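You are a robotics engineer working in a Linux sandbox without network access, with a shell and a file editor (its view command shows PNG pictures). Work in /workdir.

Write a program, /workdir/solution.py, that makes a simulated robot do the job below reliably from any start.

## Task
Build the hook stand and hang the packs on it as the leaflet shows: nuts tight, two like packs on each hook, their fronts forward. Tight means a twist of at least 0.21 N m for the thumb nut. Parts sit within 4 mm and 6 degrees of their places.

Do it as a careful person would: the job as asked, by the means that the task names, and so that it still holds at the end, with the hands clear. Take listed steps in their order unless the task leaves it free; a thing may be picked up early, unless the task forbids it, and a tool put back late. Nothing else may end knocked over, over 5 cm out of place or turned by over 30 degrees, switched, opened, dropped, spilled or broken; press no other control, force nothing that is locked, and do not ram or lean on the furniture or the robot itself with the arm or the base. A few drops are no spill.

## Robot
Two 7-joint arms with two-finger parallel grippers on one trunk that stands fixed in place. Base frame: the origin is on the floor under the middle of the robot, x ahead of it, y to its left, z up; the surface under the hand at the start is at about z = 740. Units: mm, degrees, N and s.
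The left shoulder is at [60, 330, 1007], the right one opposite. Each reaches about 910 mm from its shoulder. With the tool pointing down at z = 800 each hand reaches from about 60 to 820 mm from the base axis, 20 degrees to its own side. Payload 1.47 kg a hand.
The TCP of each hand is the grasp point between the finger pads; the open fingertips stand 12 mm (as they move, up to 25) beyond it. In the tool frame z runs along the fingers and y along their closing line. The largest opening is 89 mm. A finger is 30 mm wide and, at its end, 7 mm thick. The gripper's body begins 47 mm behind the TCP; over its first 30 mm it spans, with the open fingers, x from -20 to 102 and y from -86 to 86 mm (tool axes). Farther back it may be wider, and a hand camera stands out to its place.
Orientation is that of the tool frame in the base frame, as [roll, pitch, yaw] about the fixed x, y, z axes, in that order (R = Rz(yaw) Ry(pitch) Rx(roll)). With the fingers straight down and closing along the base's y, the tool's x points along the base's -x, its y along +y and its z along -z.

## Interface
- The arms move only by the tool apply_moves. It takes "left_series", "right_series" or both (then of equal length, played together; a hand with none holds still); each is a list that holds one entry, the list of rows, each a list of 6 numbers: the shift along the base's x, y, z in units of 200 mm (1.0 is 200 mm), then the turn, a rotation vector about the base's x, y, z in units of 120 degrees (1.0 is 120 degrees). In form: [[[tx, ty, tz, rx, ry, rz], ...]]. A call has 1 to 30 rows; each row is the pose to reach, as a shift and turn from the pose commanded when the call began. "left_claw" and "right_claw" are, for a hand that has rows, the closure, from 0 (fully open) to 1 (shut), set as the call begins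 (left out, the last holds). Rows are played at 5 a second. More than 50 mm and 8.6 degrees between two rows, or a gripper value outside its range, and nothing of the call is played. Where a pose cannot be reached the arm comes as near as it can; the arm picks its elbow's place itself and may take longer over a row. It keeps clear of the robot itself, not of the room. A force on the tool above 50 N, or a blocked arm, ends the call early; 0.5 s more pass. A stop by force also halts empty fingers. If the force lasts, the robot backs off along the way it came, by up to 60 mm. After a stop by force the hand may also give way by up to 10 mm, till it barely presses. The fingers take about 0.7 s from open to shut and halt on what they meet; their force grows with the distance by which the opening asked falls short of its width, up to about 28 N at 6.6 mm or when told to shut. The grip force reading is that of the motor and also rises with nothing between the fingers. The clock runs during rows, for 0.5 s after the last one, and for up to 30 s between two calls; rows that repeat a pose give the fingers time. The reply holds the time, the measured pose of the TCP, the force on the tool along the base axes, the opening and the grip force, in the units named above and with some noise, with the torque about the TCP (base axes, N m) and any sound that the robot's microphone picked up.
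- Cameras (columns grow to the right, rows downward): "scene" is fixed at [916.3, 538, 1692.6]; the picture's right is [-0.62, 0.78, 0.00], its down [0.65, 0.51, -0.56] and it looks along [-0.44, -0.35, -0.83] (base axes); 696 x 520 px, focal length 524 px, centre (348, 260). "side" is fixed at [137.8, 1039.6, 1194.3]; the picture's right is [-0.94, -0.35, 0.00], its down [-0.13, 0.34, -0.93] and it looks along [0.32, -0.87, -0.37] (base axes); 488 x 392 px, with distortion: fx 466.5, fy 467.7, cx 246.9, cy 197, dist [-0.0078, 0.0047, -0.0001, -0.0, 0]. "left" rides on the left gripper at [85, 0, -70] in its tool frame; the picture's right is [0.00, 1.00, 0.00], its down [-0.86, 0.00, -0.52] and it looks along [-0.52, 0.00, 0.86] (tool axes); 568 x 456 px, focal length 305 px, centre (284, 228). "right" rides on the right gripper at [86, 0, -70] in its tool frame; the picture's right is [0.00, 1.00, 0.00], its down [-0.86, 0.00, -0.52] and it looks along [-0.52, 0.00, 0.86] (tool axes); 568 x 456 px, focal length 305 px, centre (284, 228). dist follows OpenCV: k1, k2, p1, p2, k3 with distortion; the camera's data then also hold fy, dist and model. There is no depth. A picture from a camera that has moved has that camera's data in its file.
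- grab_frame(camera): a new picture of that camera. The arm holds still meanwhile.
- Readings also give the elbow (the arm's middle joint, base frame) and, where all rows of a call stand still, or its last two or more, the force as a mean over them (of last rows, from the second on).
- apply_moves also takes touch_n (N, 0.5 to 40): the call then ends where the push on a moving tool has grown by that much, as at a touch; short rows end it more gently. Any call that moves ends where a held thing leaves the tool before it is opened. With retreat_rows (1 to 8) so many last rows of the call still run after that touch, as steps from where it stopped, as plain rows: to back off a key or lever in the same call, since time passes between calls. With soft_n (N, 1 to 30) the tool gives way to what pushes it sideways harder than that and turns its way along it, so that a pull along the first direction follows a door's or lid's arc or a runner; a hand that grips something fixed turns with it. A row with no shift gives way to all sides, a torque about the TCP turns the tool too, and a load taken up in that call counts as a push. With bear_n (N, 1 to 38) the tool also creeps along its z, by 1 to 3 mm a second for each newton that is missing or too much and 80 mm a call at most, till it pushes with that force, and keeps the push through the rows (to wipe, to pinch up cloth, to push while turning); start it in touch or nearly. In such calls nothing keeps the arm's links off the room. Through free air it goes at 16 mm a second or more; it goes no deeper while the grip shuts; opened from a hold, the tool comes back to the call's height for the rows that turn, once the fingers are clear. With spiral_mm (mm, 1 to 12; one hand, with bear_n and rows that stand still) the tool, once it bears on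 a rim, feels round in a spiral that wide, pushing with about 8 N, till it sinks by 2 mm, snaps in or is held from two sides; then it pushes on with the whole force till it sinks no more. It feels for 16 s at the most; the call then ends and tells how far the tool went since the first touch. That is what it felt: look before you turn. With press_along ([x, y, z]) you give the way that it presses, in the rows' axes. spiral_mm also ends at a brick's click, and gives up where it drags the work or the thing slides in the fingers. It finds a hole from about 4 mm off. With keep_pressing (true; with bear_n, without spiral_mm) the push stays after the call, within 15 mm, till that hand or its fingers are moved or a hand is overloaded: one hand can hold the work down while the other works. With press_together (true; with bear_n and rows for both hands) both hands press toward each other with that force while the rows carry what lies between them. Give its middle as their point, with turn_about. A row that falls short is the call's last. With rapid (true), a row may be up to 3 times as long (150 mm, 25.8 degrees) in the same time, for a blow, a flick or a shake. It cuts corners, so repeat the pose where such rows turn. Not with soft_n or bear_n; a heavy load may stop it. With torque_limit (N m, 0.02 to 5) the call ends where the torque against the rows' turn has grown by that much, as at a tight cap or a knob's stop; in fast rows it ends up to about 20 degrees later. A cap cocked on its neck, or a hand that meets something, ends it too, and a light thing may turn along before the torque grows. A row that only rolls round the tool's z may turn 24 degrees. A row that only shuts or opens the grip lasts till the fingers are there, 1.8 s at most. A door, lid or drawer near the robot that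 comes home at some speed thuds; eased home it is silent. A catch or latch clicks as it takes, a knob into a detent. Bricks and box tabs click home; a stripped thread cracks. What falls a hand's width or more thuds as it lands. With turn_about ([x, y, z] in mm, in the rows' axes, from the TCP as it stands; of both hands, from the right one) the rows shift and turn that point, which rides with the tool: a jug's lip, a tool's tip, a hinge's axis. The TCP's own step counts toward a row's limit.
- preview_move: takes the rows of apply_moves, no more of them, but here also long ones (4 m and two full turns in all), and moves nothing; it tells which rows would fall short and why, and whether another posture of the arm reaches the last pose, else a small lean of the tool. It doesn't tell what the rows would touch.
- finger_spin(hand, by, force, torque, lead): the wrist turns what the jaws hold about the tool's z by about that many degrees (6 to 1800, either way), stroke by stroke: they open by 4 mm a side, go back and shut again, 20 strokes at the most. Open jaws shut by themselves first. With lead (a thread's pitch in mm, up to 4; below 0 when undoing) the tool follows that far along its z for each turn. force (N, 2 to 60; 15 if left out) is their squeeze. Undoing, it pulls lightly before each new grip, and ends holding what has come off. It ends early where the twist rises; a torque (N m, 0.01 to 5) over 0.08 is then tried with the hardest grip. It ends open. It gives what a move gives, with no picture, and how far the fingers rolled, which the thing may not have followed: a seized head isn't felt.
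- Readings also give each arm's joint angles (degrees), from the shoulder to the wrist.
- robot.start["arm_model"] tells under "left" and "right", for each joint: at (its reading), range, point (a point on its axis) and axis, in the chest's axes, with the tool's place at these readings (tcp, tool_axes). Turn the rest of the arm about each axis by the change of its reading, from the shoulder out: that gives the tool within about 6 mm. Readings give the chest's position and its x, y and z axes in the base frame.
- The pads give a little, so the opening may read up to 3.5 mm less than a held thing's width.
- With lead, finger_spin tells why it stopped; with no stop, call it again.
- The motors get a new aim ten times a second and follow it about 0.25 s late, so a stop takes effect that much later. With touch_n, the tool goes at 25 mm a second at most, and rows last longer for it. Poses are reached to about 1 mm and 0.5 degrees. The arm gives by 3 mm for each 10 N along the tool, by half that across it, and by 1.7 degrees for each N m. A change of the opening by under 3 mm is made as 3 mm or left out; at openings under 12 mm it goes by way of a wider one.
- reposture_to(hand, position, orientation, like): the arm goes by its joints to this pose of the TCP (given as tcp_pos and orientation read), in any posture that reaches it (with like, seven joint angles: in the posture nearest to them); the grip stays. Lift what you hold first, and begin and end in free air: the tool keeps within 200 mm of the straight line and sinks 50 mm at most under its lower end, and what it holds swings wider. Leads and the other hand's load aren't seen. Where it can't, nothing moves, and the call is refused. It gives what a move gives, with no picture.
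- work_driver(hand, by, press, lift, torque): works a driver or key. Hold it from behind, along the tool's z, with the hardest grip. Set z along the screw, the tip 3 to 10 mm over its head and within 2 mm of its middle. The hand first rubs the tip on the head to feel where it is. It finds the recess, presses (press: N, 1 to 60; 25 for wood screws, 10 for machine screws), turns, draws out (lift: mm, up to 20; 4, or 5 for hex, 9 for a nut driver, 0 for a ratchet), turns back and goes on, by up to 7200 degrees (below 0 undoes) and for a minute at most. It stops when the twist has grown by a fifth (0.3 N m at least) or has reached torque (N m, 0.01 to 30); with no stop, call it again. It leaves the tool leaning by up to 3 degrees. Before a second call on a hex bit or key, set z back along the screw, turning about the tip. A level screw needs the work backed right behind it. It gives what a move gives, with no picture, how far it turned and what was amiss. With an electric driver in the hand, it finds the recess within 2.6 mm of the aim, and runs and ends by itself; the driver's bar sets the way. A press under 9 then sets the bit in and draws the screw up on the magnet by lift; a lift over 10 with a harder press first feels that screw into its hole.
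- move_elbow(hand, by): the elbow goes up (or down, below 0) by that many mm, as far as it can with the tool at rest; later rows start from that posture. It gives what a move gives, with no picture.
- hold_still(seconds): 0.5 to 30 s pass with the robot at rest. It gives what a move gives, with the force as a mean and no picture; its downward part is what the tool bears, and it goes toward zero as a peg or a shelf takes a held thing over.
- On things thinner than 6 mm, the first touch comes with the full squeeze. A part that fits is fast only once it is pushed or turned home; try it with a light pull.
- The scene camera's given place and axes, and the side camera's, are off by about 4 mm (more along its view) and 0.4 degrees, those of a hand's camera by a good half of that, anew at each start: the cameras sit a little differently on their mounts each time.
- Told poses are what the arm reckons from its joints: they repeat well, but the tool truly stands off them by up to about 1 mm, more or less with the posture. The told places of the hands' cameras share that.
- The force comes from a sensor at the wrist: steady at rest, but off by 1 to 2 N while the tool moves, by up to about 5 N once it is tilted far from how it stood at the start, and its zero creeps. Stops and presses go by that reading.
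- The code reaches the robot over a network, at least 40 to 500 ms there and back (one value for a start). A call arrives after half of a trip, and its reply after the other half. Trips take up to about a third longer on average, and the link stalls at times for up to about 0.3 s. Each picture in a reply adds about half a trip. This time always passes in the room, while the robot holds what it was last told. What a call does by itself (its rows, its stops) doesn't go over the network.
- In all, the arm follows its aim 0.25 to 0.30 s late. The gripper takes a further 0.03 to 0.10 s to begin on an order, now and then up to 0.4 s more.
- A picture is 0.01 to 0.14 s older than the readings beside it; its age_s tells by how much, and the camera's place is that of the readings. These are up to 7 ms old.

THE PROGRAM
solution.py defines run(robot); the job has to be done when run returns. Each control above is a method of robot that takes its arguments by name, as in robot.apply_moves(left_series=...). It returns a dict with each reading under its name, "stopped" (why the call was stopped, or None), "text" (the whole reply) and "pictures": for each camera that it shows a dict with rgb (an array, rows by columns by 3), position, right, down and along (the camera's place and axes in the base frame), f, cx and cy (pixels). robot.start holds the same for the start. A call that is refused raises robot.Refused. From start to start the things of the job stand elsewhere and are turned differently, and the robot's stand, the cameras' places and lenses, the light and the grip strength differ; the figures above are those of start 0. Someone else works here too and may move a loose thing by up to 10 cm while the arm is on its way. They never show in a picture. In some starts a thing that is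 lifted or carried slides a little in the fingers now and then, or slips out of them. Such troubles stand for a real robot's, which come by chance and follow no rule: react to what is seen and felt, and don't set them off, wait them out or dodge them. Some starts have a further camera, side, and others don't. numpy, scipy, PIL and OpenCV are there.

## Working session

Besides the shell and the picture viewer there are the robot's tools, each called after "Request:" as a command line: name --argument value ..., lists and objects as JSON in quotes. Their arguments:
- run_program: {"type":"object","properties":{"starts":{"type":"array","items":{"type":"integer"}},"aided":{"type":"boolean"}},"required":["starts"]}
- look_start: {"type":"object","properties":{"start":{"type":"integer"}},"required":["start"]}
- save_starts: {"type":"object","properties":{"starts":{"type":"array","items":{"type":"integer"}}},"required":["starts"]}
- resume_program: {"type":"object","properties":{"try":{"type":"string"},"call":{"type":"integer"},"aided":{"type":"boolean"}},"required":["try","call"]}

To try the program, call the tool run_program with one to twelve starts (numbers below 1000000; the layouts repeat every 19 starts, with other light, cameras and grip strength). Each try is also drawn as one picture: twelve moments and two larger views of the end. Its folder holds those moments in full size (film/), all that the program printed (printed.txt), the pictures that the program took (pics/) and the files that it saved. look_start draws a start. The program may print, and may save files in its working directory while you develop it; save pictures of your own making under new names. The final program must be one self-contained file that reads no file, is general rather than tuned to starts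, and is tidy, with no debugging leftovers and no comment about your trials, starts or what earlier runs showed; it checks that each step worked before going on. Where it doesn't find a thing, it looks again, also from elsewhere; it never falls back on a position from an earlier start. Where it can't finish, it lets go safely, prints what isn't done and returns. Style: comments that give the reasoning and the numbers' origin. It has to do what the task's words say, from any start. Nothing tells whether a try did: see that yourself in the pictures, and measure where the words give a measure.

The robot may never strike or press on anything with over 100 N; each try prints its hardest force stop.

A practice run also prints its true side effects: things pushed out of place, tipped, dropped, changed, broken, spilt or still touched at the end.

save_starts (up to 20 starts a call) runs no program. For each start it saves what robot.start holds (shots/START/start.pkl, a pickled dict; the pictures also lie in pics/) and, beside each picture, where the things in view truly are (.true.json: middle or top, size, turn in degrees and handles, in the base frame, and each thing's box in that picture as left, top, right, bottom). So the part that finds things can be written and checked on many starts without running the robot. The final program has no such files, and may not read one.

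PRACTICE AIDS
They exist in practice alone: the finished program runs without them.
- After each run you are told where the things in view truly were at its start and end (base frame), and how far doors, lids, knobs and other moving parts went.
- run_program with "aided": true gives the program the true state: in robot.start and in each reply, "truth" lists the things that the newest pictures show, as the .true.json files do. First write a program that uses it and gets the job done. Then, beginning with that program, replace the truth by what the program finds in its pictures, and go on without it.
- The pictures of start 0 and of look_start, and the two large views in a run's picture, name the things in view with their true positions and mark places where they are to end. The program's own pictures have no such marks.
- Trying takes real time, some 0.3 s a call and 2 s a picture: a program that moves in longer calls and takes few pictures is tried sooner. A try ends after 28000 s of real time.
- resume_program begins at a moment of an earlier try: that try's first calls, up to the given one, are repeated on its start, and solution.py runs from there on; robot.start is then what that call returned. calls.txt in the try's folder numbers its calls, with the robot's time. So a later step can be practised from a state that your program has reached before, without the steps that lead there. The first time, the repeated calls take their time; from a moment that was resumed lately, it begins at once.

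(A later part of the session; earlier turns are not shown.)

```bash
cd /workdir && wc -l src/*.py && cat src/a_geom.py src/b_parts.py
```

```text
   216 src/a_geom.py
   178 src/b_parts.py
   163 src/c_fit.py
   300 src/d_find.py
   200 src/e_arm.py
   476 src/f_plan.py
   268 src/g_scout.py
   292 src/h_build.py
  2093 total
import itertools

import cv2
import numpy as np
from scipy import ndimage
from scipy.spatial.transform import Rotation

EX, EY, EZ = np.eye(3)


# ---------------------------------------------------------------- poses (4 x 4 matrices, mm, degrees)

def turn(axis, degrees):
    return Rotation.from_rotvec(np.asarray(axis, float) * degrees, degrees=True).as_matrix()


def pose(p=(0, 0, 0), R=None):
    T = np.eye(4)
    T[:3, 3] = p
    if R is not None:
        T[:3, :3] = R
    return T


def flat_pose(x, y, z, yaw):
    return pose((x, y, z), turn(EZ, yaw))


def inv(T):
    return pose(-T[:3, :3].T @ T[:3, 3], T[:3, :3].T)


def carry(T, P):
    """Points of a frame, given in the frame around it."""
    return np.asarray(P, float) @ T[:3, :3].T + T[:3, 3]


def shifted(T, d):
    return pose(T[:3, 3] + d, T[:3, :3])


def turned(T, R, about):
    return pose(about + R @ (T[:3, 3] - about), R @ T[:3, :3])


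def rotvec(R):
    return Rotation.from_matrix(R).as_rotvec(degrees=True)


def from_rotvec(v):
    return Rotation.from_rotvec(v, degrees=True).as_matrix()


def norm(v):
    return np.linalg.norm(v, axis=-1)


def unit(v):
    v = np.asarray(v, float)
    return v / np.maximum(norm(v)[..., None], 1e-9)


def wrap(a, period=360.0):
    return (a + period / 2) % period - period / 2


def heading(v):
    return np.degrees(np.arctan2(v[1], v[0]))


def angle(a, b):
    return np.degrees(np.arccos(np.clip(unit(a) @ unit(b), -1, 1)))


def yaw_of(T):
    return heading(T[:3, 0])


def tilt_of(T):
    return angle(T[:3, 2], EZ)


def apart(A, B):
    """Distance and angle between two poses."""
    return norm(A[:3, 3] - B[:3, 3]), norm(rotvec(A[:3, :3] @ B[:3, :3].T))


def between(A, B, share):
    return pose(A[:3, 3] + share * (B[:3, 3] - A[:3, 3]), from_rotvec(share * rotvec(B[:3, :3] @ A[:3, :3].T)) @ A[:3, :3])


def line(corners, mm, degrees=8.0):
    """Poses in even steps from the first corner (left out) through the others."""
    poses = []
    for A, B in zip(corners, corners[1:]):
        n = int(max(1, *np.ceil(np.array(apart(A, B)) / (mm, degrees))))
        poses += [between(A, B, i / n) for i in range(1, n + 1)]
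    return poses


# ---------------------------------------------------------------- shapes

class Solid:
    """A convex prism: a counter-clockwise outline drawn out from z0 to z1, in the frame T."""

    def __init__(self, outline, z0, z1, T=np.eye(4), smooth=False):
        outline = np.asarray(outline, float)
        n = len(outline)
        side = unit(np.roll(outline, -1, 0) - outline)
        normals = np.vstack([np.c_[side[:, 1], -side[:, 0], np.zeros(n)], -EZ, EZ])
        self.V = carry(T, np.vstack([np.c_[outline, np.full(n, z)] for z in (z0, z1)]))
        self.N = normals @ T[:3, :3].T
        self.D = (self.V @ self.N.T).max(0)
        # An edge is (corner, corner, face, face, only seen as an outline).
        self.edges = []
        for i in range(n):
            j = (i + 1) % n
            self.edges += [(i, j, i, n, False), (n + i, n + j, i, n + 1, False), (j, n + j, i, j, smooth)]

    def distance(self, P):
        """Lower bound of the distance of points from the solid; below 0 inside."""
        return (P @ self.N.T - self.D).max(-1)

    def entry(self, origin, rays, grow=0.0):
        """Where rays enter the solid, in units of their length; inf where they miss."""
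        room = self.D + grow - self.N @ origin
        rate = rays @ self.N.T
        rate = np.where(np.abs(rate) < 1e-9, 1e-9, rate)
        t = room / rate
        near = np.where(rate < 0, t, 0.0).max(-1)
        far = np.where(rate > 0, t, np.inf).min(-1)
        return np.where(near < far, near, np.inf)


def rectangle(x0, x1, y0, y1):
    return [(x0, y0), (x1, y0), (x1, y1), (x0, y1)]


def circle(r, n=16):
    a = np.arange(n) * 2 * np.pi / n
    return np.c_[r * np.cos(a), r * np.sin(a)]


def box(x0, x1, y0, y1, z0, z1):
    return Solid(rectangle(x0, x1, y0, y1), z0, z1)


def rod(a, b, r):
    a, b = np.asarray(a, float), np.asarray(b, float)
    z = unit(b - a)
    x = unit(np.cross(z, np.eye(3)[np.argmin(np.abs(z))]))
    return Solid(circle(r), 0, norm(b - a), pose(a, np.c_[x, np.cross(z, x), z]), smooth=True)


def drawn(outline, T):
    """Edges of an outline that lies in a face (the x-y plane of T): a print or the rim of a hole."""
    P = carry(T, np.c_[np.asarray(outline, float), np.zeros(len(outline))])
    return [(a, b, T[:3, 2], T[:3, 2], False) for a, b in zip(P, np.roll(P, -1, 0))]


class Shape:
    """Solids, with points strung along all edges that a picture may show."""

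    def __init__(self, solids, lines=(), step=2.0, plain=()):
        self.solids = list(solids) + list(plain)
        self.V = np.vstack([s.V for s in self.solids])
        self.low, self.high = self.V.min(0), self.V.max(0)
        self.middle = (self.low + self.high) / 2
        self.radius = norm(self.V - self.middle).max()
        self.N, self.D = np.vstack([s.N for s in self.solids]), np.concatenate([s.D for s in self.solids])
        self.first_faces = np.cumsum([0] + [len(s.D) for s in self.solids[:-1]])
        # For clearances: points on every edge, 4 mm apart at the most.
        self.hull = np.unique(np.vstack([np.linspace(s.V[a], s.V[b], 2 + int(norm(s.V[a] - s.V[b]) / 4))
                                         for s in self.solids for a, b, *_ in s.edges]).round(1), axis=0)
        edges = [(s.V[a], s.V[b], s.N[f], s.N[g], smooth, s) for s in solids for a, b, f, g, smooth in s.edges]
        rows = []
        for a, b, f, g, smooth, own in edges + [edge + (None,) for edge in lines]:
            n = max(1, int(round(norm(b - a) / step)))
            P = a + np.outer((np.arange(n) + 0.5) / n, b - a)
            keep = np.ones(n, bool)
            for other in self.solids if own else ():
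                # Where two solids are joined there is no edge.
                if other is not own:
                    keep &= (other.distance(P + 0.2 * f) > 0.01) & (other.distance(P + 0.2 * g) > 0.01)
            rows += [np.r_[p, unit(b - a), f, g, smooth] for p in P[keep]]
        rows = np.array(rows).reshape(-1, 13)
        self.P, self.T, self.F, self.G = (rows[:, i:i + 3] for i in (0, 3, 6, 9))
        self.smooth = rows[:, 12] > 0

    def distance(self, P):
        return np.maximum.reduceat(P @ self.N.T - self.D, self.first_faces, -1).min(-1)

    def entry(self, T, origin, rays, grow=0.0):
        """As Solid.entry, for the shape standing at T."""
        o, rays = carry(inv(T), origin), rays @ T[:3, :3]
        t = np.full(len(rays), np.inf)
        near = norm(np.cross(self.middle - o, unit(rays))) < self.radius + 2 * max(grow, 0)
        if near.any():
            t[near] = np.min([s.entry(o, rays[near], grow) for s in self.solids], 0)
        return t


def gap(a, A, b, B, enough):
    """The distance between the shapes a and b at the poses A and B, or enough if it is more than that."""
    M = inv(B) @ A
    if norm(carry(M, a.middle) - b.middle) < a.radius + b.radius + enough:
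        for one, other, M in ((a, b, M), (b, a, inv(M))):
            P, near = carry(M, one.hull), max(enough, 0)
            P = P[((P > other.low - near) & (P < other.high + near)).all(1)]
            if len(P):
                enough = min(enough, other.distance(P).min())
    return enough


def lowest(shape, T):
    return (shape.V @ T[2, :3]).min() + T[2, 3]


# ---------------------------------------------------------------- the parts
# Sizes were measured in hand-camera pictures. In each part's frame z is up from its foot and -y is its front.

TABLE = 740.0
PLATE = 6.8                      # top of the base plate, on which the posts stand
SOCKET_X, SOCKET_Y, SOCKET_TOP = 146.0, 45.0, 39.0
POST_SHOULDER, POST_TOP = 127.5, 159.0
BAR_TOP = 20.0
HOOK_X = (-99.0, -33.0, 33.0, 99.0)            # middles between the bar's pairs of ribs
SADDLE_ROOF, SADDLE_TOP = 19.3, 32.0
WIRE = np.array([(0, -11.5, 6.3), (0, -71.0, 8.3), (0, -80.5, 13.5)])    # root, bend and tip
WIRE_R = 2.5
NUT_TOP = 18.0
PACK_BOX, PACK_HOLE, HOLE_R = 70.0, 85.7, 6.0
COLOURS = ('pink', 'yellow', 'blue', 'purple')
ROWS = (-23.0, -63.0)            # the two rows of packs, from the bar's middle, as the leaflet's view from above has them
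BOARD_TOP, HOLDER_X, RAIL_Y, RAIL_TOP = 8.0, 35.0, -135.0, 36.0

FACING_FRONT = np.c_[EX, EZ, -EY]              # a frame whose x-y plane is a front face
LEAFLET = pose(R=turn(EX, 60))                 # the sheet's plane on its easel
LEAFLET_LABEL = rectangle(48, 155, 19, 34)     # the base's label in the view from above, which is drawn to half size
BASE_LABEL = rectangle(-110, 110, -65, -35.2)
PACK_BACK = np.array([(-25.9, 10.9, 0), (25.9, 10.9, 0), (25.9, 10.9, PACK_BOX), (-25.9, 10.9, PACK_BOX)])


def make_base():
    solids = [box(-161.3, 161.3, -69.5, 69.5, 3, PLATE)]
    lines = drawn(BASE_LABEL, pose((0, 0, PLATE)))
    for x in (-SOCKET_X, SOCKET_X):
        solids.append(box(x - 12.5, x + 12.5, SOCKET_Y - 12.5, SOCKET_Y + 12.5, PLATE, SOCKET_TOP))
        lines += drawn(rectangle(-10.4, 10.4, -10.4, 10.4), pose((x, SOCKET_Y, SOCKET_TOP)))
    return Shape(solids, lines, 3.0)


def make_bar():
    solids = [box(-154, 154, -7.9, 7.9, 0, BAR_TOP)]
    lines = []
    for x in (-SOCKET_X, SOCKET_X):
        lines += drawn(rectangle(-3.5, 3.5, -3.5, 3.5), pose((x, 0, BAR_TOP)))
    for middle, side in itertools.product(HOOK_X, (-14.5, 14.5)):
        x = middle + side
        rib = [(x - 2.9, BAR_TOP), (x + 2.9, BAR_TOP), (x + 1.1, 24.2), (x - 1.1, 24.2)]
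        solids.append(Solid(rib, -7.9, 7.9, pose(R=FACING_FRONT)))
    return Shape(solids, lines, 2.5)


def make_saddle():
    return [box(-9.9, 9.9, -11.4, 11.4, SADDLE_ROOF, 31.7),
            box(-9.9, 9.9, -11.4, -8.6, 0, SADDLE_ROOF), box(-9.9, 9.9, 8.6, 11.4, 0, SADDLE_ROOF)]


def make_pack():
    lines = []
    for side in (0, 180):
        lines += drawn(circle(HOLE_R) + (0, PACK_HOLE), pose(R=turn(EZ, side)) @ pose((0, -1, 0), FACING_FRONT))
    return Shape([box(-25.9, 25.9, -10.9, 10.9, 0, PACK_BOX), box(-18.9, 18.9, -1, 1, PACK_BOX, 98.5)], lines)


def make_board():
    """The fixed board on which the posts come, with their two holders, a rail and two pins."""
    solids = [box(-68, 148, -260, 30, 0, BOARD_TOP), box(-58, 138, RAIL_Y - 7.5, RAIL_Y + 7.5, BOARD_TOP, RAIL_TOP)]
    solids += [box(x - 15, x + 15, -15, 15, BOARD_TOP, RAIL_TOP) for x in (-HOLDER_X, HOLDER_X)]
    return Shape(solids, step=4.0, plain=[rod((108, y, BOARD_TOP), (108, y, 18), 2.5) for y in (0, -62)])


def make_easel():
    body = Solid([(2, 0), (200, 0), (165, 277), (160, 277)], -210, 210, pose(R=np.c_[EY, EZ, EX]))
    lines = sum((drawn(r, LEAFLET) for r in (rectangle(-210, 210, 7, 320), rectangle(22, 181, 17, 85.5), LEAFLET_LABEL)), [])
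    return Shape([], lines, 6.0, plain=[body])


BASE, BAR, PACK, BOARD, EASEL = make_base(), make_bar(), make_pack(), make_board(), make_easel()
POST = Shape([box(-8, 8, -8, 8, 0, POST_SHOULDER), rod((0, 0, POST_SHOULDER), (0, 0, POST_TOP), 3)])
SADDLE = Shape(make_saddle(), step=1.5)
# The bright wire mirrors its surroundings, and its edges are only steady from close by.
HOOK = Shape(make_saddle(), step=1.5, plain=[rod(a, b, WIRE_R) for a, b in zip(WIRE, WIRE[1:])])
NEAR_HOOK = Shape(HOOK.solids, step=1.5)
NUT = Shape([rod((0, 0, 5), (0, 0, NUT_TOP), 13.5), rod((0, 0, 0), (0, 0, 5), 9)],
            drawn(circle(3.2, 12), pose((0, 0, NUT_TOP))) + drawn(circle(3.2, 12), pose(R=turn(EX, 180))), 1.5)


def lying(up):
    """The axes of a thing that lies with this one of its own pointing up."""
    return from_rotvec(unit(np.cross(up, EZ) + 1e-6 * EX) * angle(up, EZ))


class Kind:
    """A sort of thing.

    marked: its solids that bear the colour it is sought by; ups: the axes that may point up when it lies at rest;
    folds: how often its outline repeats round z; alike: how often the part itself does;
    spots: (points, their face's normal, +1 if they have the colour or -1 if not), which tell its sides apart.
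    """

    def __init__(self, name, shape, marked, ups, folds=1, alike=1, spots=()):
        self.name, self.shape, self.marked, self.spots = name, shape, marked, spots
        self.loose = len(ups) > 1
        V = np.vstack([s.V for s in marked])
        self.middle = (V.min(0) + V.max(0)) / 2
        self.radius = norm(V - self.middle).max()
        self.rests = [lying(up) for up in ups]
        self.twins = [pose(R=turn(EZ, 360 * i / folds)) for i in range(folds)]
        self.alike = [pose(R=turn(EZ, 360 * i / alike)) for i in range(alike)]

    def resting(self, R, xy, level):
        """The pose with these axes that lies on the level, its middle over xy."""
        return pose(np.r_[xy - (R @ self.middle)[:2], level - self.loose * (self.shape.V @ R[2]).min()], R)

    def differ(self, A, B):
        """How far apart two poses look: mm at the middle, and degrees."""
        return norm(carry(A, self.middle) - carry(B, self.middle)), min(apart(A @ S, B)[1] for S in self.twins)


# The bar's ribs are white. A pack's front has its full colour round a white disc, and its back is pale.
RIB_SPOTS = [([(x + d, y, z) for x in HOOK_X for d in (-14.5, 14.5)], normal, sign)
             for y, z, normal, sign in ((0, 22, EZ, -1), (0, 0, -EZ, 1), (-8, 8, -EY, 1), (8, 8, EY, 1))]
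FACE_SPOTS = [(list(itertools.product((-21, -18, 18, 21), [11 * side], (18, 48, 52, 55))), side * EY, -side) for side in (-1, 1)]
KINDS = {k.name: k for k in (
    Kind('base', BASE, [Solid(BASE_LABEL, PLATE - 0.5, PLATE)], [EZ]),
    Kind('board', BOARD, BOARD.solids[:4], [EZ]),
    Kind('easel', EASEL, [Solid(LEAFLET_LABEL, -0.5, 0, LEAFLET)], [EZ]),
    Kind('post', POST, POST.solids[:1], [EZ, EX], 4, 4),
    Kind('bar', BAR, BAR.solids[:1], [EZ, -EZ, EY], 2, 2, RIB_SPOTS),
    Kind('nut', NUT, NUT.solids, [EZ, -EZ, EX], 12, 12),
    Kind('hook', HOOK, HOOK.solids[:3], [EZ, -EZ, EX, -EY], 2),
    Kind('pack', PACK, PACK.solids, [EZ, EY, -EY, EX, -EX], 2, 1, FACE_SPOTS))}


class Thing:
    def __init__(self, kind, colour, T):
        self.kind, self.shape, self.colour, self.T = kind, kind.shape, colour, T
        self.slot = None         # the slot that it is in, well seated or not
        self.placed = False      # whether it has been seen to sit as it should
        self.seen_by = None      # the arm that has measured it; the two arms reckon about 1.5 mm apart

    def __str__(self):
        return f'{self.colour} pack' if self.shape is PACK else self.kind.name

    @property
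    def middle(self):
        return carry(self.T, self.kind.middle)


# ---------------------------------------------------------------- the hand (tool frame)

OPEN = 89.0
DOWN = np.diag([-1.0, 1.0, -1.0])
# The hand camera's nominal place; the columns are the picture's right, down and along.
MOUNT = pose((85.6, 0, -70), np.c_[EY, unit((-0.856, 0, -0.517)), unit((-0.517, 0, 0.856))])
HANDS = {}


def fingertip(opening):
    """How far the fingertips stand beyond the TCP: they swing on 55 mm links, from 12 mm (open) to 25."""
    return np.sqrt(55.0 ** 2 - (35.5 - (OPEN - opening) / 2) ** 2) - 30.0


def hand_shape(opening):
    """Fingers, links, body, camera and wrist, as measured with the other hand's camera."""
    w = int(round(opening))
    if w not in HANDS:
        tip, y = fingertip(w), w / 2
        knuckle = (np.interp(w, (0, 18, 56, 89), (52, 60, 76, 87)), np.interp(w, (0, 18, 56, 89), (-40, -43, -55, -68)))
        link = [(y + 1, tip - 43), (min(y, 30), -60), (50, -86), (knuckle[0], knuckle[1] - 6), knuckle, (y + 13, tip - 42)]
        link = cv2.convexHull(np.float32(link))[:, 0]
        solids = []
        for side in (0, 180):
            T = pose(R=turn(EZ, side))
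            solids += [Solid(rectangle(-15, 15, y, y + 7), tip - 43, tip, T),
                       Solid(rectangle(-15, 15, y + 7, y + 13), tip - 43, tip - 13, T),
                       Solid(link, -14, 14, T @ pose(R=np.c_[EY, EZ, EX]))]
        solids += [Solid([(-38, -150), (38, -150), (27, -47), (-27, -47)], -53, 53, pose(R=FACING_FRONT)),
                   box(-57, -30, -27, 27, -120, -80), Solid(circle(52, 8), -260, -150),
                   Solid([(35, -130), (103, -88), (103, -54), (72, -54), (35, -115)], -16, 16, pose(R=FACING_FRONT))]
        HANDS[w] = Shape(solids, step=4.0), Shape(solids[:7], step=50.0)
    return HANDS[w]
```

```bash
cd /workdir && cat src/f_plan.py
```

```text
# ---------------------------------------------------------------- room to move

ROOMY = 15.0                     # clearance on the way; things are known to about 3 mm, and the arm cuts corners a little
SNUG = 1.8                       # least clearance at a grip: 1 mm for the arm and 0.8 for the measurement
OVER_ALL = TABLE + 110           # above a standing pack, wherever someone may have put it
FOREARM = 65.0                   # radius of the wrist and the forearm
STEEPEST = 72                    # degrees; if the hand leans more than this, its body meets the table
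HOVER = 55.0                     # the hand comes and goes along its fingers for this far


class World:
    """The things on the table, as far as they are known."""

    def __init__(self, things=(), table=None):
        self.things, self.table = list(things), table

    def known(self, *without):
        return [t for t in self.things if t not in without]

    def bodies(self, *without):
        return [(t.shape, t.T) for t in self.known(*without)]

    def gap(self, shape, poses, without=(), enough=ROOMY):
        """The least distance of a shape, at any of these poses, from the things."""
        for T, thing in itertools.product(poses, self.known(*without)):
            if enough > -3:
                enough = gap(shape, T, thing.shape, thing.T, enough)
        return enough

    def hand_room(self, opening, poses, without=(), enough=ROOMY):
        hand = hand_shape(opening)[0]
        return self.gap(hand, poses, without, min(enough, min(lowest(hand, T) for T in poses) - TABLE))

    def caught(self, thing):
        """For a hook whose wire passes through the board's rail: the point where it does, in the hook's frame."""
        wire = np.linspace(WIRE[0], WIRE[1], 30)
        for board in (t for t in self.things if t.shape is BOARD and thing.shape is HOOK):
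            inside = BOARD.solids[1].distance(carry(inv(board.T) @ thing.T, wire)) < -1
            if inside.sum() > 3:
                return tuple(wire[inside].mean(0))
        return None

    def arm_room(self, arm, q):
        points = arm.joints.forward(q)[1]
        P = np.linspace(points[4], points[3], 5)
        return min([P[:, 2].min() - TABLE] + [t.shape.distance(carry(inv(t.T), P)).min() for t in self.things]) - FOREARM

    def clearance(self, arm, T, opening):
        """The room round the hand and its load with the tool at T, and the height of their lowest point."""
        bodies, held = [(hand_shape(opening)[0], T)], []
        if arm.load:
            held.append(arm.load.thing)
            bodies.append((arm.load.thing.shape, T @ inv(arm.load.G)))
        low = min(lowest(*body) for body in bodies)
        return min(low - TABLE, *(self.gap(shape, [S], held) for shape, S in bodies)), low

    def route(self, arm, goal, opening):
        """Rows to the goal: up, across at the lowest height that is clear, and down. None if there is no such way."""
        k = arm.joints
        q = k.solve(goal, 4)
        if q is None:
            return None
        a, b = k.polar(arm.aim, arm.q), k.polar(goal, q)
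        ends = [(T[:2, 3], *self.clearance(arm, T, opening)) for T in (arm.aim, goal)]

        def clear(T):
            # Near the two ends, little more room can be asked for than there is at them.
            room, low = self.clearance(arm, T, opening)
            near = [(norm(T[:2, 3] - xy), *rest) for xy, *rest in ends]
            return (room > min(ROOMY, *(min(r, 7) + 0.3 * d for d, r, z in near)) - 1.5
                    and low > min(OVER_ALL, *(z + 1.5 * max(d - 30, 0) for d, r, z in near)) - 3)

        def reached(poses):
            q = arm.q
            for T in poses:
                q = k.solve(T, -1, q)
                if q is None or self.arm_room(arm, q) < -5:
                    return False
            return True

        def easy(u, z):
            return np.r_[450, u[1], max(u[2], z), np.clip(u[3], -120, 120), 0, 0]

        def lifted(u, z):
            v = np.r_[u[:2], max(u[2], z), u[3:]]
            tries = (v + s * (easy(u, z) - v) for s in (0, 0.07, 0.15, 0.3, 0.6))
            return u if z <= u[2] else next((w for w in tries if k.solve(k.unpolar(w), 6) is not None), easy(u, z))

        ways = itertools.chain(([a, lifted(a, z), lifted(b, z), b] for z in np.arange(min(a[2], b[2]), 1160, 30)),
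                               ([a, lifted(a, z), easy(a, z), easy(b, z), lifted(b, z), b] for z in (960, 1060, 1160)))
        for way in ways:
            arcs = [arc for arc in (k.arc(u, v, 2) for u, v in zip(way, way[1:])) if arc]
            poses = sum(arcs, [])
            if all(clear(T) for first in (2, 0, 1, 3) for T in poses[first::4]) and reached(poses[1::2]):
                # A repeated row at each corner keeps the lagging arm from cutting it.
                return line([arm.aim, *sum((arc[1::2] + arc[-1:] for arc in arcs), [])[:-2], goal], 49, 8.4)
        return None

    def lookout(self, arm, thing, distances, earlier, then=None):
        """A pose from which the camera sees the thing well, and from another side than in the earlier views."""
        k, point = arm.joints, thing.middle
        P = carry(thing.T, thing.shape.hull[::len(thing.shape.hull) // 24])
        held = [arm.load.thing] if arm.load else []
        others = [(t.shape, t.T) for t in self.known(thing, *held) if t.shape not in (BASE, BOARD)]
        here, next_stop = k.polar(arm.aim, arm.q), None if then is None else k.polar(then)
        options = []
        for spin, (back, oblique) in itertools.product(range(0, 360, 20), ((0, 0), (15, 1.0), (-20, 0.7))):
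            R = turn(EZ, spin) @ turn(EY, back) @ DOWN
            along = R @ MOUNT[:3, 2]
            # Costs are in seconds of travel. Two views tell the depth well when they are 40 degrees apart.
            alike = sum(0.4 * max(40 - angle(along, point - v.origin), 0) for v in earlier)
            for i, distance in enumerate(distances):
                T = pose(point - distance * along - R @ MOUNT[:3, 3], R)
                u = k.polar(T)
                travel = k.rows_between(here, u) + (0 if then is None else 0.6 * k.rows_between(u, next_stop))
                options.append((0.2 * travel + oblique + alike + 2.5 * i, T))
        best = np.inf, None
        for cost, T in sorted(options, key=lambda o: o[0]):
            if cost >= best[0]:
                break
            q = k.solve(T, 14)
            if q is None or self.arm_room(arm, q) < 5:
                continue
            room, low = self.clearance(arm, T, arm.opening if held else OPEN)
            if room >= ROOMY and low > OVER_ALL - 5:
                origin = carry(T, MOUNT[:3, 3])
                hidden = np.any([shape.entry(S, origin, P - origin) < 0.97 for shape, S in others], 0)
                best = min(best, (cost + 12 * np.mean(hidden), T), key=lambda o: o[0])
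        return best[1]

    def spots(self, thing, near, shun=()):
        """Free places on the table, well spread, those on the way between the near points first."""
        P = np.array(list(itertools.product(GRID_X[::10], GRID_Y[::10], [TABLE + 5])))
        P = P[self.table.distance(P) < -60]
        free = np.min([t.shape.distance(carry(inv(t.T), P)) for t in self.known(thing)], 0)
        cost = sum(norm(P - p) for p in near) + 6 * np.maximum(130 - free, 0) + np.maximum(P[:, 0] - 600, 0)
        cost[np.any([free < 45] + [norm(P - p) < 170 for p in shun], 0)] = np.inf
        for _ in range(14):
            p = P[cost.argmin()]
            if np.isfinite(cost.min()):
                yield p[:2]
            cost[norm(P - p) < 100] = np.inf


# ---------------------------------------------------------------- where parts go

class Slot:
    """A part's place on its mates.

    way: the poses in the mate's frame that the part passes on its way in;
    slack: how far short of the last one it may come to rest; steepest: how far the tool may lean there.
    """

    def __init__(self, name, kind, colour, mates, way, slack=2.5, steepest=60):
        self.name, self.kind, self.colour, self.mates = name, KINDS[kind], colour, mates
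        self.way, self.slack, self.steepest = way, slack, steepest
        self.thing, self.steps, self.troubles, self.misfits = None, 0, 0, 0

    def poses(self):
        frame = self.mates[0].thing.T
        if len(self.mates) == 2:
            # The bar goes on the two studs, wherever the posts' play has left them.
            a, b = (carry(m.thing.T, POST_TOP * EZ) for m in self.mates)
            frame = flat_pose(*((a + b) / 2 - POST_TOP * EZ), heading(b - a))
        return [flat_pose(*carry(frame, P[:3, 3]), yaw_of(frame)) @ pose(R=P[:3, :3]) for P in self.way]


class Spot:
    """A place on the table to put something down, for another grip or out of the way."""

    mates, slack, steepest = [], 5.0, STEEPEST

    def __init__(self, T):
        self.T = T

    def poses(self):
        return [shifted(self.T, 30 * EZ), self.T]


def way_down(x, y, *heights):
    return [pose((x, y, z)) for z in heights]


def pack_way(row, lean):
    """The middle of the hole follows the wire, and sinks till the hole's rim lies on it. The pack comes leaning back."""
    on_wire = np.array([0, row, np.interp(row, WIRE[::-1, 1], WIRE[::-1, 2])])
    holes = [WIRE[2] + (0, -23, 1.5), WIRE[2] + (0, -4, 1.5), WIRE[2], WIRE[1], on_wire, on_wire - (HOLE_R - WIRE_R) * EZ]
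    return [pose(p, turn(EX, -lean * share)) @ pose(-PACK_HOLE * EZ) for p, share in zip(holes, (1, 0.7, 0.6, 0.4, 0, 0))]


def leaflet_steps(base):
    """The slots in the leaflet's order: base, posts, bar, nuts, hooks, back row, front row."""
    ground = Slot('base', 'base', 'green', [], [])
    ground.thing, base.slot, base.placed = base, ground, True
    posts = [Slot(f'{side} post', 'post', 'grey', [ground], way_down(x, SOCKET_Y, SOCKET_TOP + 14, PLATE), slack=10)
             for side, x in (('left', -SOCKET_X), ('right', SOCKET_X))]
    # A bar that was lying on its side is brought with the hand level.
    bar = Slot('crossbar', 'bar', 'green', posts, way_down(0, 0, POST_TOP + 14, POST_SHOULDER), slack=5, steepest=90)
    # The thread takes the nut 5 to 7 mm over the bar; beside the stud it would stop at 11.5.
    nuts = [Slot(post.name.replace('post', 'nut'), 'nut', 'dark', [post], way_down(0, 0, POST_TOP + 14, POST_SHOULDER + BAR_TOP),
                 slack=9.3, steepest=4) for post in posts]
    hooks = [Slot(f'hook {i + 1}', 'hook', 'dark', [bar], way_down(x, 0, BAR_TOP + 17, BAR_TOP - SADDLE_ROOF))
             for i, x in enumerate(HOOK_X)]
    # Where the wires point away from the robot, the arm only reaches round their tips with the hand leaning toward it.
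    lean = 16 * max(-base.T[0, 1], 0)
    packs = [Slot(f'{name} {colour} pack', 'pack', colour, [hook], pack_way(row, lean), slack=3.0)
             for name, row in zip(('back', 'front'), ROWS) for colour, hook in zip(COLOURS, hooks)]
    return posts + [bar] + nuts + hooks + packs


# ---------------------------------------------------------------- grips

class Grip:
    """A way to hold a thing: G is the tool's pose in its frame."""

    def __init__(self, G, width, cost=0.0):
        self.G, self.width, self.cost = G, width, cost


class Grips:
    """All ways to hold one kind of thing, and the ways (best first) to lay it on the table between two grips.

    A family of grips is (points between the pads, the closing line, the width, {(offset, reach): cost}, a further cost).
    The fingers come from any side of the closing line; their ends reach so far past the point, and stand off it sideways.
    Only sure grips put a part in its place; makeshift ones get it out of a corner or turn it over.
    """

    def __init__(self, kind, stations, sure, makeshift):
        self.kind, self.stations, self.all, self.sure = kind, stations, [], 0
        for families, step in ((sure, 7.5), (makeshift, 15.0)):
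            self.sure = len(self.all)
            for (points, axis, width, holds, extra), a, side in itertools.product(families, np.arange(0, 360, step), (1, -1)):
                y, z = side * axis, turn(axis, a) @ (EY if axis is EZ else -EZ)
                R = np.c_[np.cross(y, z), y, z]
                self.all += [Grip(pose(point + R @ (offset, 0, reach - fingertip(width)), R), width, cost + extra)
                             for point, ((offset, reach), cost) in itertools.product(points, holds.items())]
        self.along = np.array([g.G[:3, 2] for g in self.all])
        self.corners = np.array([carry(g.G, hand_shape(g.width + 7)[0].V) for g in self.all], np.float32)
        self.costs = np.array([g.cost for g in self.all])
        self.answers = {}

    def leaning(self, T, steepest):
        """For each twin of the pose and each grip, the cost of the hand's lean; inf if it is too steep or in the table."""
        costs = []
        for S in (T @ S for S in self.kind.alike):
            tilt = np.degrees(np.arccos(np.clip(-self.along @ S[2, :3], -1, 1)))
            free = tilt < steepest + 1
            free[free] = (self.corners[free] @ S[2, :3]).min(1) + S[2, 3] > TABLE + SNUG
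            costs.append(np.where(free, 0.12 * tilt + 0.001 * tilt ** 2, np.inf))
        return np.array(costs)

    def fits(self, grip):
        """Whether the fingers get there without meeting the rest of the thing."""
        if grip not in self.answers:
            self.answers[grip] = all(gap(hand_shape(grip.width + spare)[0], backed(grip.G, back), self.kind.shape, np.eye(4), 2) > 1.3
                                     for spare, back in ((4, 0), (16, 0), (10, 15), (10, 35)))
        return self.answers[grip]


def grid(xs, ys, zs):
    return np.array(list(itertools.product(xs, ys, zs)), float)


def central(costs):
    return {(0, reach): cost for reach, cost in costs.items()}


# The pads' ends and corners reach where a leaning hand cannot go deeper. They always cover 4 mm round the point.
BY_THE_TIPS = {(0, 9): 0, (0, 4): 1.5, (10, 9): 1, (-10, 9): 1, (10, 4): 2.5, (-10, 4): 2.5}
# A bar on its ribs falls on its side once it is tipped by over 30 degrees.
TIPPING_OVER = turn(EX, 135)
# Hanging packs are 14 mm apart, so only the fingers' thin last 13 mm may go between them.
GRIPS = {g.kind: g for g in (
    Grips(KINDS['post'], [lying(EX)],
          [([(0, 0, 110)], EX, 16, central({12: 0}), 0), (grid([0], (-4, 4), (118, 88)), EX, 16, BY_THE_TIPS, 3)],
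          [(grid([0], (-4, 4), (8, 35, 62)), EX, 16, BY_THE_TIPS, 6)]),
    Grips(KINDS['bar'], [lying(EZ), lying(EY), TIPPING_OVER, lying(-EZ)],
          [([(0, 0, 10)], EY, 16, central({6.5: 0, 2: 2}), 0), (grid([18.5], (-3, 3), [12.1]), EZ, 24.2, BY_THE_TIPS, 3)],
          [(grid((0, 66), [0], (4, 16)), EY, 16, BY_THE_TIPS, 6), (grid([84.5], (-4, 4), [12.1]), EZ, 24.2, BY_THE_TIPS, 8)]),
    Grips(KINDS['nut'], [lying(EZ), lying(EX), lying(-EZ)],
          [([(0, 0, 11.5)], EY, 27, central({7: 0, 3: 2.5}), 0)],
          [(grid([0], [0], (8.5, 14.5)), EY, 27, BY_THE_TIPS, 3), ([(0, 0, 9)], EZ, NUT_TOP, BY_THE_TIPS, 8)]),
    Grips(KINDS['hook'], [lying(up) for up in (EZ, EX, -EX, -EY, -EZ)],
          [([(0, 0, 21)], EY, 22.8, central({8.5: 0, 2: 2, -4: 4}), 0), (grid([0], (0, 5.5), [25]), EX, 19.8, central({12: 0, 5: 1, 0: 3}), 3)],
          [(grid((-6, 6), [0], (5, 16, 27.5)), EY, 22.8, BY_THE_TIPS, 5), (grid([0], (-7, 7), [27]), EX, 19.8, BY_THE_TIPS, 5),
           (grid([0], (-10, 10), (5, 15)), EX, 19.8, BY_THE_TIPS, 8)]
          + [([(0, -30, 6.9), (0, -56, 7.8)], axis, 2 * WIRE_R, BY_THE_TIPS, 10) for axis in (EX, EZ)]),
    Grips(KINDS['pack'], [lying(up) for up in (EZ, EY, -EY, EX, -EX)],
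          [([(0, -5, 64.5)], EX, 51.8, central({10: 0, 5: 0.5, 3: 3}), 0), ([(0, -9, 64.5)], EX, 51.8, central({5: 1}), 0),
           ([(0, 0, 50)], EX, 51.8, central({5: 3, -4: 5}), 0), ([(0, 0, 45)], EY, 21.8, central({10: 3, 0: 5}), 0)],
          [(grid([0], (-6, 6), (8, 36, 64)), EX, 51.8, BY_THE_TIPS, 6), (grid((-20, 20), [0], (8, 36, 64)), EY, 21.8, BY_THE_TIPS, 6)]))}


class Leg:
    """One arm takes a thing with one grip and brings it to a goal."""

    def __init__(self, arm, thing, grip, goal, take, give):
        self.arm, self.thing, self.grip, self.goal = arm, thing, grip, goal
        take_cost, self.before, self.wide, self.hover, self.away = take
        give_cost, self.after, self.release = give
        self.cost = grip.cost + take_cost + give_cost


def cheapest(legs):
    return min(filter(None, legs), key=lambda leg: leg.cost, default=None)


class Planner:
    """Ways to move one thing. Costs are roughly seconds, with more for leaning, tight or awkward grips."""

    def __init__(self, world, thing, arm_costs, failures):
        self.world, self.thing, self.kind, self.arm_costs, self.failures = world, thing, thing.kind, arm_costs, failures
        self.grips, self.answers = GRIPS[thing.kind], {}

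    def once(self, key, work):
        if key not in self.answers:
            self.answers[key] = work()
        return self.answers[key]

    def leaning(self, place):
        """Grips.leaning at a pose or a goal. Slots, and a hook that is caught in the rail, need a sure grip."""
        T, steepest, sure = (place, STEEPEST, False) if isinstance(place, np.ndarray) else (place.poses()[-1], place.steepest, place.mates)
        if place is self.thing.T and self.world.caught(self.thing):
            steepest, sure = 15, True
        costs = self.once((T[2].round(3).tobytes(), steepest), lambda: self.grips.leaning(T, steepest))
        return np.where(np.arange(costs.shape[1]) < self.grips.sure, costs, np.inf) if sure else costs

    def room(self, opening, poses):
        return self.world.hand_room(opening, poses, [self.thing], 6.0)

    def postures(self, arm, grip, poses, leaning, spares):
        """(cost, twin) for each of the part's like turns in which the hand has room, and the arm reaches all these poses."""
        found = []
        for i in np.flatnonzero(np.isfinite(leaning)):
            cost, tools = leaning[i], [T @ self.kind.alike[i] @ grip.G for T in poses]
            if len(found) < 4 and all(self.once((tools[-1].tobytes(), spare), lambda: self.room(grip.width + spare, tools[-1:])) >= SNUG
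                                      for spare in spares):
                for tool in tools:
                    q = arm.joints.solve(tool)
                    if q is None or self.world.arm_room(arm, q) < 0:
                        break
                    cost += (0.12 * max(abs(q[6]) - 135, 0) + 0.004 * abs(q[6]) + 0.15 * max(60 - q[3], 0)) / len(poses)
                    cost += 5 * sum(a is arm and np.all(np.less(apart(F, tool), (60, 20))) for a, F in self.failures)
                else:
                    found.append((cost, self.kind.alike[i]))
        return sorted(found, key=lambda f: f[0])

    def take(self, arm, grip, T, leaning):
        """(cost, twin, opening, hover distance, the hand's first steps with the thing) for taking it at T, or None."""
        slot = self.thing.slot if T is self.thing.T else None
        for cost, S in self.postures(arm, grip, [T], leaning, (7, 0))[:4]:
            tool = T @ S @ grip.G
            # A part leaves its slot the way it came. A thing under the hooks is drawn out low.
            exits = ([(HOVER, [P[:3, 3] - T[:3, 3] for P in slot.poses()[-2::-1]])] if slot else [(HOVER, [42 * EZ])]
                     + [(130, [8 * EZ, 8 * EZ - far * unit(tool[:3, 2] * (1, 1, 0))]) for far in (60, 130) if tool[2, 2] > -0.95])
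            for (hover, away), (spare, tight) in itertools.product(exits, ((16, 0), (10, 1.5), (7, 3))):
                out = line([tool] + [shifted(tool, d) for d in away], 15)
                if not (slot or self.once((T.tobytes(), np.round(away).tobytes()), lambda: self.comes_out(T, away))):
                    continue
                room = min(self.room(grip.width + spare, line([backed(tool, hover + 15), tool], 15)), self.room(grip.width, out))
                if room >= SNUG and all(arm.joints.solve(P, 6) is not None for P in (backed(tool, hover), out[-1])) and self.grips.fits(grip):
                    return cost + tight + 0.8 * (6 - room) + 0.02 * norm(away[-1][:2]), S, grip.width + spare, hover, away
        return None

    def comes_out(self, T, away):
        """Whether the thing is free after these steps, with nothing over it, and meets nothing on the level part of them."""
        steps = [shifted(T, d) for d in away]
        above = [shifted(steps[-1], z * EZ) for z in range(0, 101, 20)]
        return (self.world.gap(self.kind.shape, above, [self.thing], 6) > 2
                and self.world.gap(self.kind.shape, line(steps, 10), [self.thing], 6) > -1)

    def give(self, arm, grip, goal, leaning):
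        """(cost, twin, opening) for bringing the thing to the goal and letting go, or None."""
        poses = goal.poses()
        built = [t for t in self.world.things if t.slot and goal.mates] + [self.thing]
        if self.once(goal, lambda: self.world.gap(self.kind.shape, poses, built, 25)) < (2 if goal.mates else 25):
            return None
        for cost, S in self.postures(arm, grip, [poses[0], poses[-1]], leaning, (0,))[:4]:
            tools = [P @ S @ grip.G for P in poses]
            room = self.room(grip.width, line(tools[::-1], 15) + tools[-1:])
            if room < SNUG or arm.joints.solve(backed(tools[-1], HOVER), 6) is None or not self.grips.fits(grip):
                continue
            for spare, tight in ((12, 0), (6.5, 0.5)):
                out = self.room(grip.width + spare, line([backed(tools[-1], HOVER + 15), tools[-1]], 15))
                if min(room, out) >= (SNUG if tight else min(room, 5)):
                    return cost + tight + 0.8 * (6 - min(room, out)), S, grip.width + spare
        return None

    def ask(self, arm, i, place, leaning):
        """take at a pose or give at a goal, worked out once only."""
        question, key = (self.take, place.tobytes()) if isinstance(place, np.ndarray) else (self.give, place)
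        return self.once((arm, i, key), lambda: question(arm, self.grips.all[i], place, leaning[:, i]))

    def possible(self, place):
        """Whether any grip takes the thing at this pose, or gives it at this goal."""
        leaning = self.leaning(place)
        costs = leaning.min(0) + self.grips.costs
        return any(self.ask(arm, i, place, leaning) for i in np.argsort(costs)[:np.isfinite(costs).sum()] for arm in self.arm_costs)

    def leg(self, T, goal):
        """The cheapest leg from the pose T to the goal, or None."""
        here, there, end = self.leaning(T), self.leaning(goal), goal.poses()[-1]
        least = self.grips.costs + here.min(0) + there.min(0)
        arms = [arm for arm in self.arm_costs if self.nearby(arm, T) and self.nearby(arm, end)]
        options = [(least[i] + self.arm_costs[arm], i, arm) for i in np.flatnonzero(np.isfinite(least)) for arm in arms]
        # What will be asked again comes first: the present pose, or else the slot. Any one spot is not worth a long search.
        questions = [(T, here), (goal, there)][::-1 if T is not self.thing.T and goal.mates else 1]
        best, patience = None, np.inf if T is self.thing.T and goal.mates else 40
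        for cost, i, arm in sorted(options, key=lambda o: o[0]):
            if patience <= 0 or (best and cost > best.cost - 1):
                break
            if self.ask(arm, i, *questions[0]):
                patience -= 1
                if self.ask(arm, i, *questions[1]):
                    leg = Leg(arm, self.thing, self.grips.all[i], goal, self.ask(arm, i, T, here), self.ask(arm, i, goal, there))
                    leg.cost += self.arm_costs[arm]
                    best = cheapest([best, leg])
        return best

    @staticmethod
    def nearby(arm, T):
        return norm((T[:3, 3] - arm.joints.shoulder)[:2]) < 960 and arm.side * T[1, 3] > -330

    def spots(self, xy, R):
        """The thing lying at xy in this way, at all headings that differ."""
        for yaw in range(0, 360 // len(self.kind.alike) if abs(R[2, 2]) > 0.99 else 360, 30):
            T = self.kind.resting(turn(EZ, yaw) @ R, xy, TABLE)
            if self.world.table.distance(carry(T, self.kind.shape.V)).max() < -25:
                yield Spot(T)

    def legs_to(self, T, xy, R):
        return filter(None, (self.leg(T, spot) for spot in self.spots(xy, R)))

    def detour(self, slot):
        """A leg to a spot from which the slot can be reached; or else to one from which a better way of lying can."""
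        thing, stations = self.thing, self.grips.stations
        for rank, R in enumerate(stations):
            found = []
            near = [thing.middle, (480, 0, TABLE) if rank else slot.poses()[0][:3, 3]]
            for n, xy in enumerate(itertools.islice(self.world.spots(thing, near), 4 if rank else 12)):
                for first in sorted(self.legs_to(thing.T, xy, R), key=lambda leg: leg.cost)[:3 if rank else 12]:
                    onward = (leg for better in stations[:rank] for leg in self.legs_to(first.goal.T, xy, better))
                    second = first if R is TIPPING_OVER else self.leg(first.goal.T, slot) or next(onward, None)
                    found += [(first.cost + second.cost + n, first)] if second else []
                if found and (n or rank):
                    break
            if found:
                return min(found, key=lambda f: f[0])[1]
        return None

    def first_leg(self, slot):
        """The next leg toward the slot, or None."""
        return (self.leg(self.thing.T, slot) or self.detour(slot)) if self.possible(slot) and self.possible(self.thing.T) else None

    def aside(self, shun):
        """A leg to a free spot away from these points, where the thing lies as well as it can."""
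        places = list(itertools.islice(self.world.spots(self.thing, [self.thing.middle], shun), 6))
        legs = (cheapest(self.legs_to(self.thing.T, xy, R)) for R in self.grips.stations for xy in places)
        return next(filter(None, legs), None)

    def lay_down(self, arm):
        """A leg to a free spot for the thing as the arm now holds it."""
        grip = Grip(arm.load.G, arm.load.width)
        self.grips.answers[grip] = True
        for xy in self.world.spots(self.thing, [self.thing.middle]):
            legs = []
            for rank, R in enumerate(self.grips.stations):
                for spot in self.spots(xy, R):
                    tilts = np.array([angle((spot.T @ S @ grip.G)[:3, 2], -EZ) for S in self.kind.alike])
                    give = self.give(arm, grip, spot, np.where(tilts < STEEPEST, 0.12 * tilts + 6 * rank, np.inf))
                    legs += [Leg(arm, self.thing, grip, spot, (0,) * 5, give)] if give else []
            if legs:
                return cheapest(legs)
        return None
```

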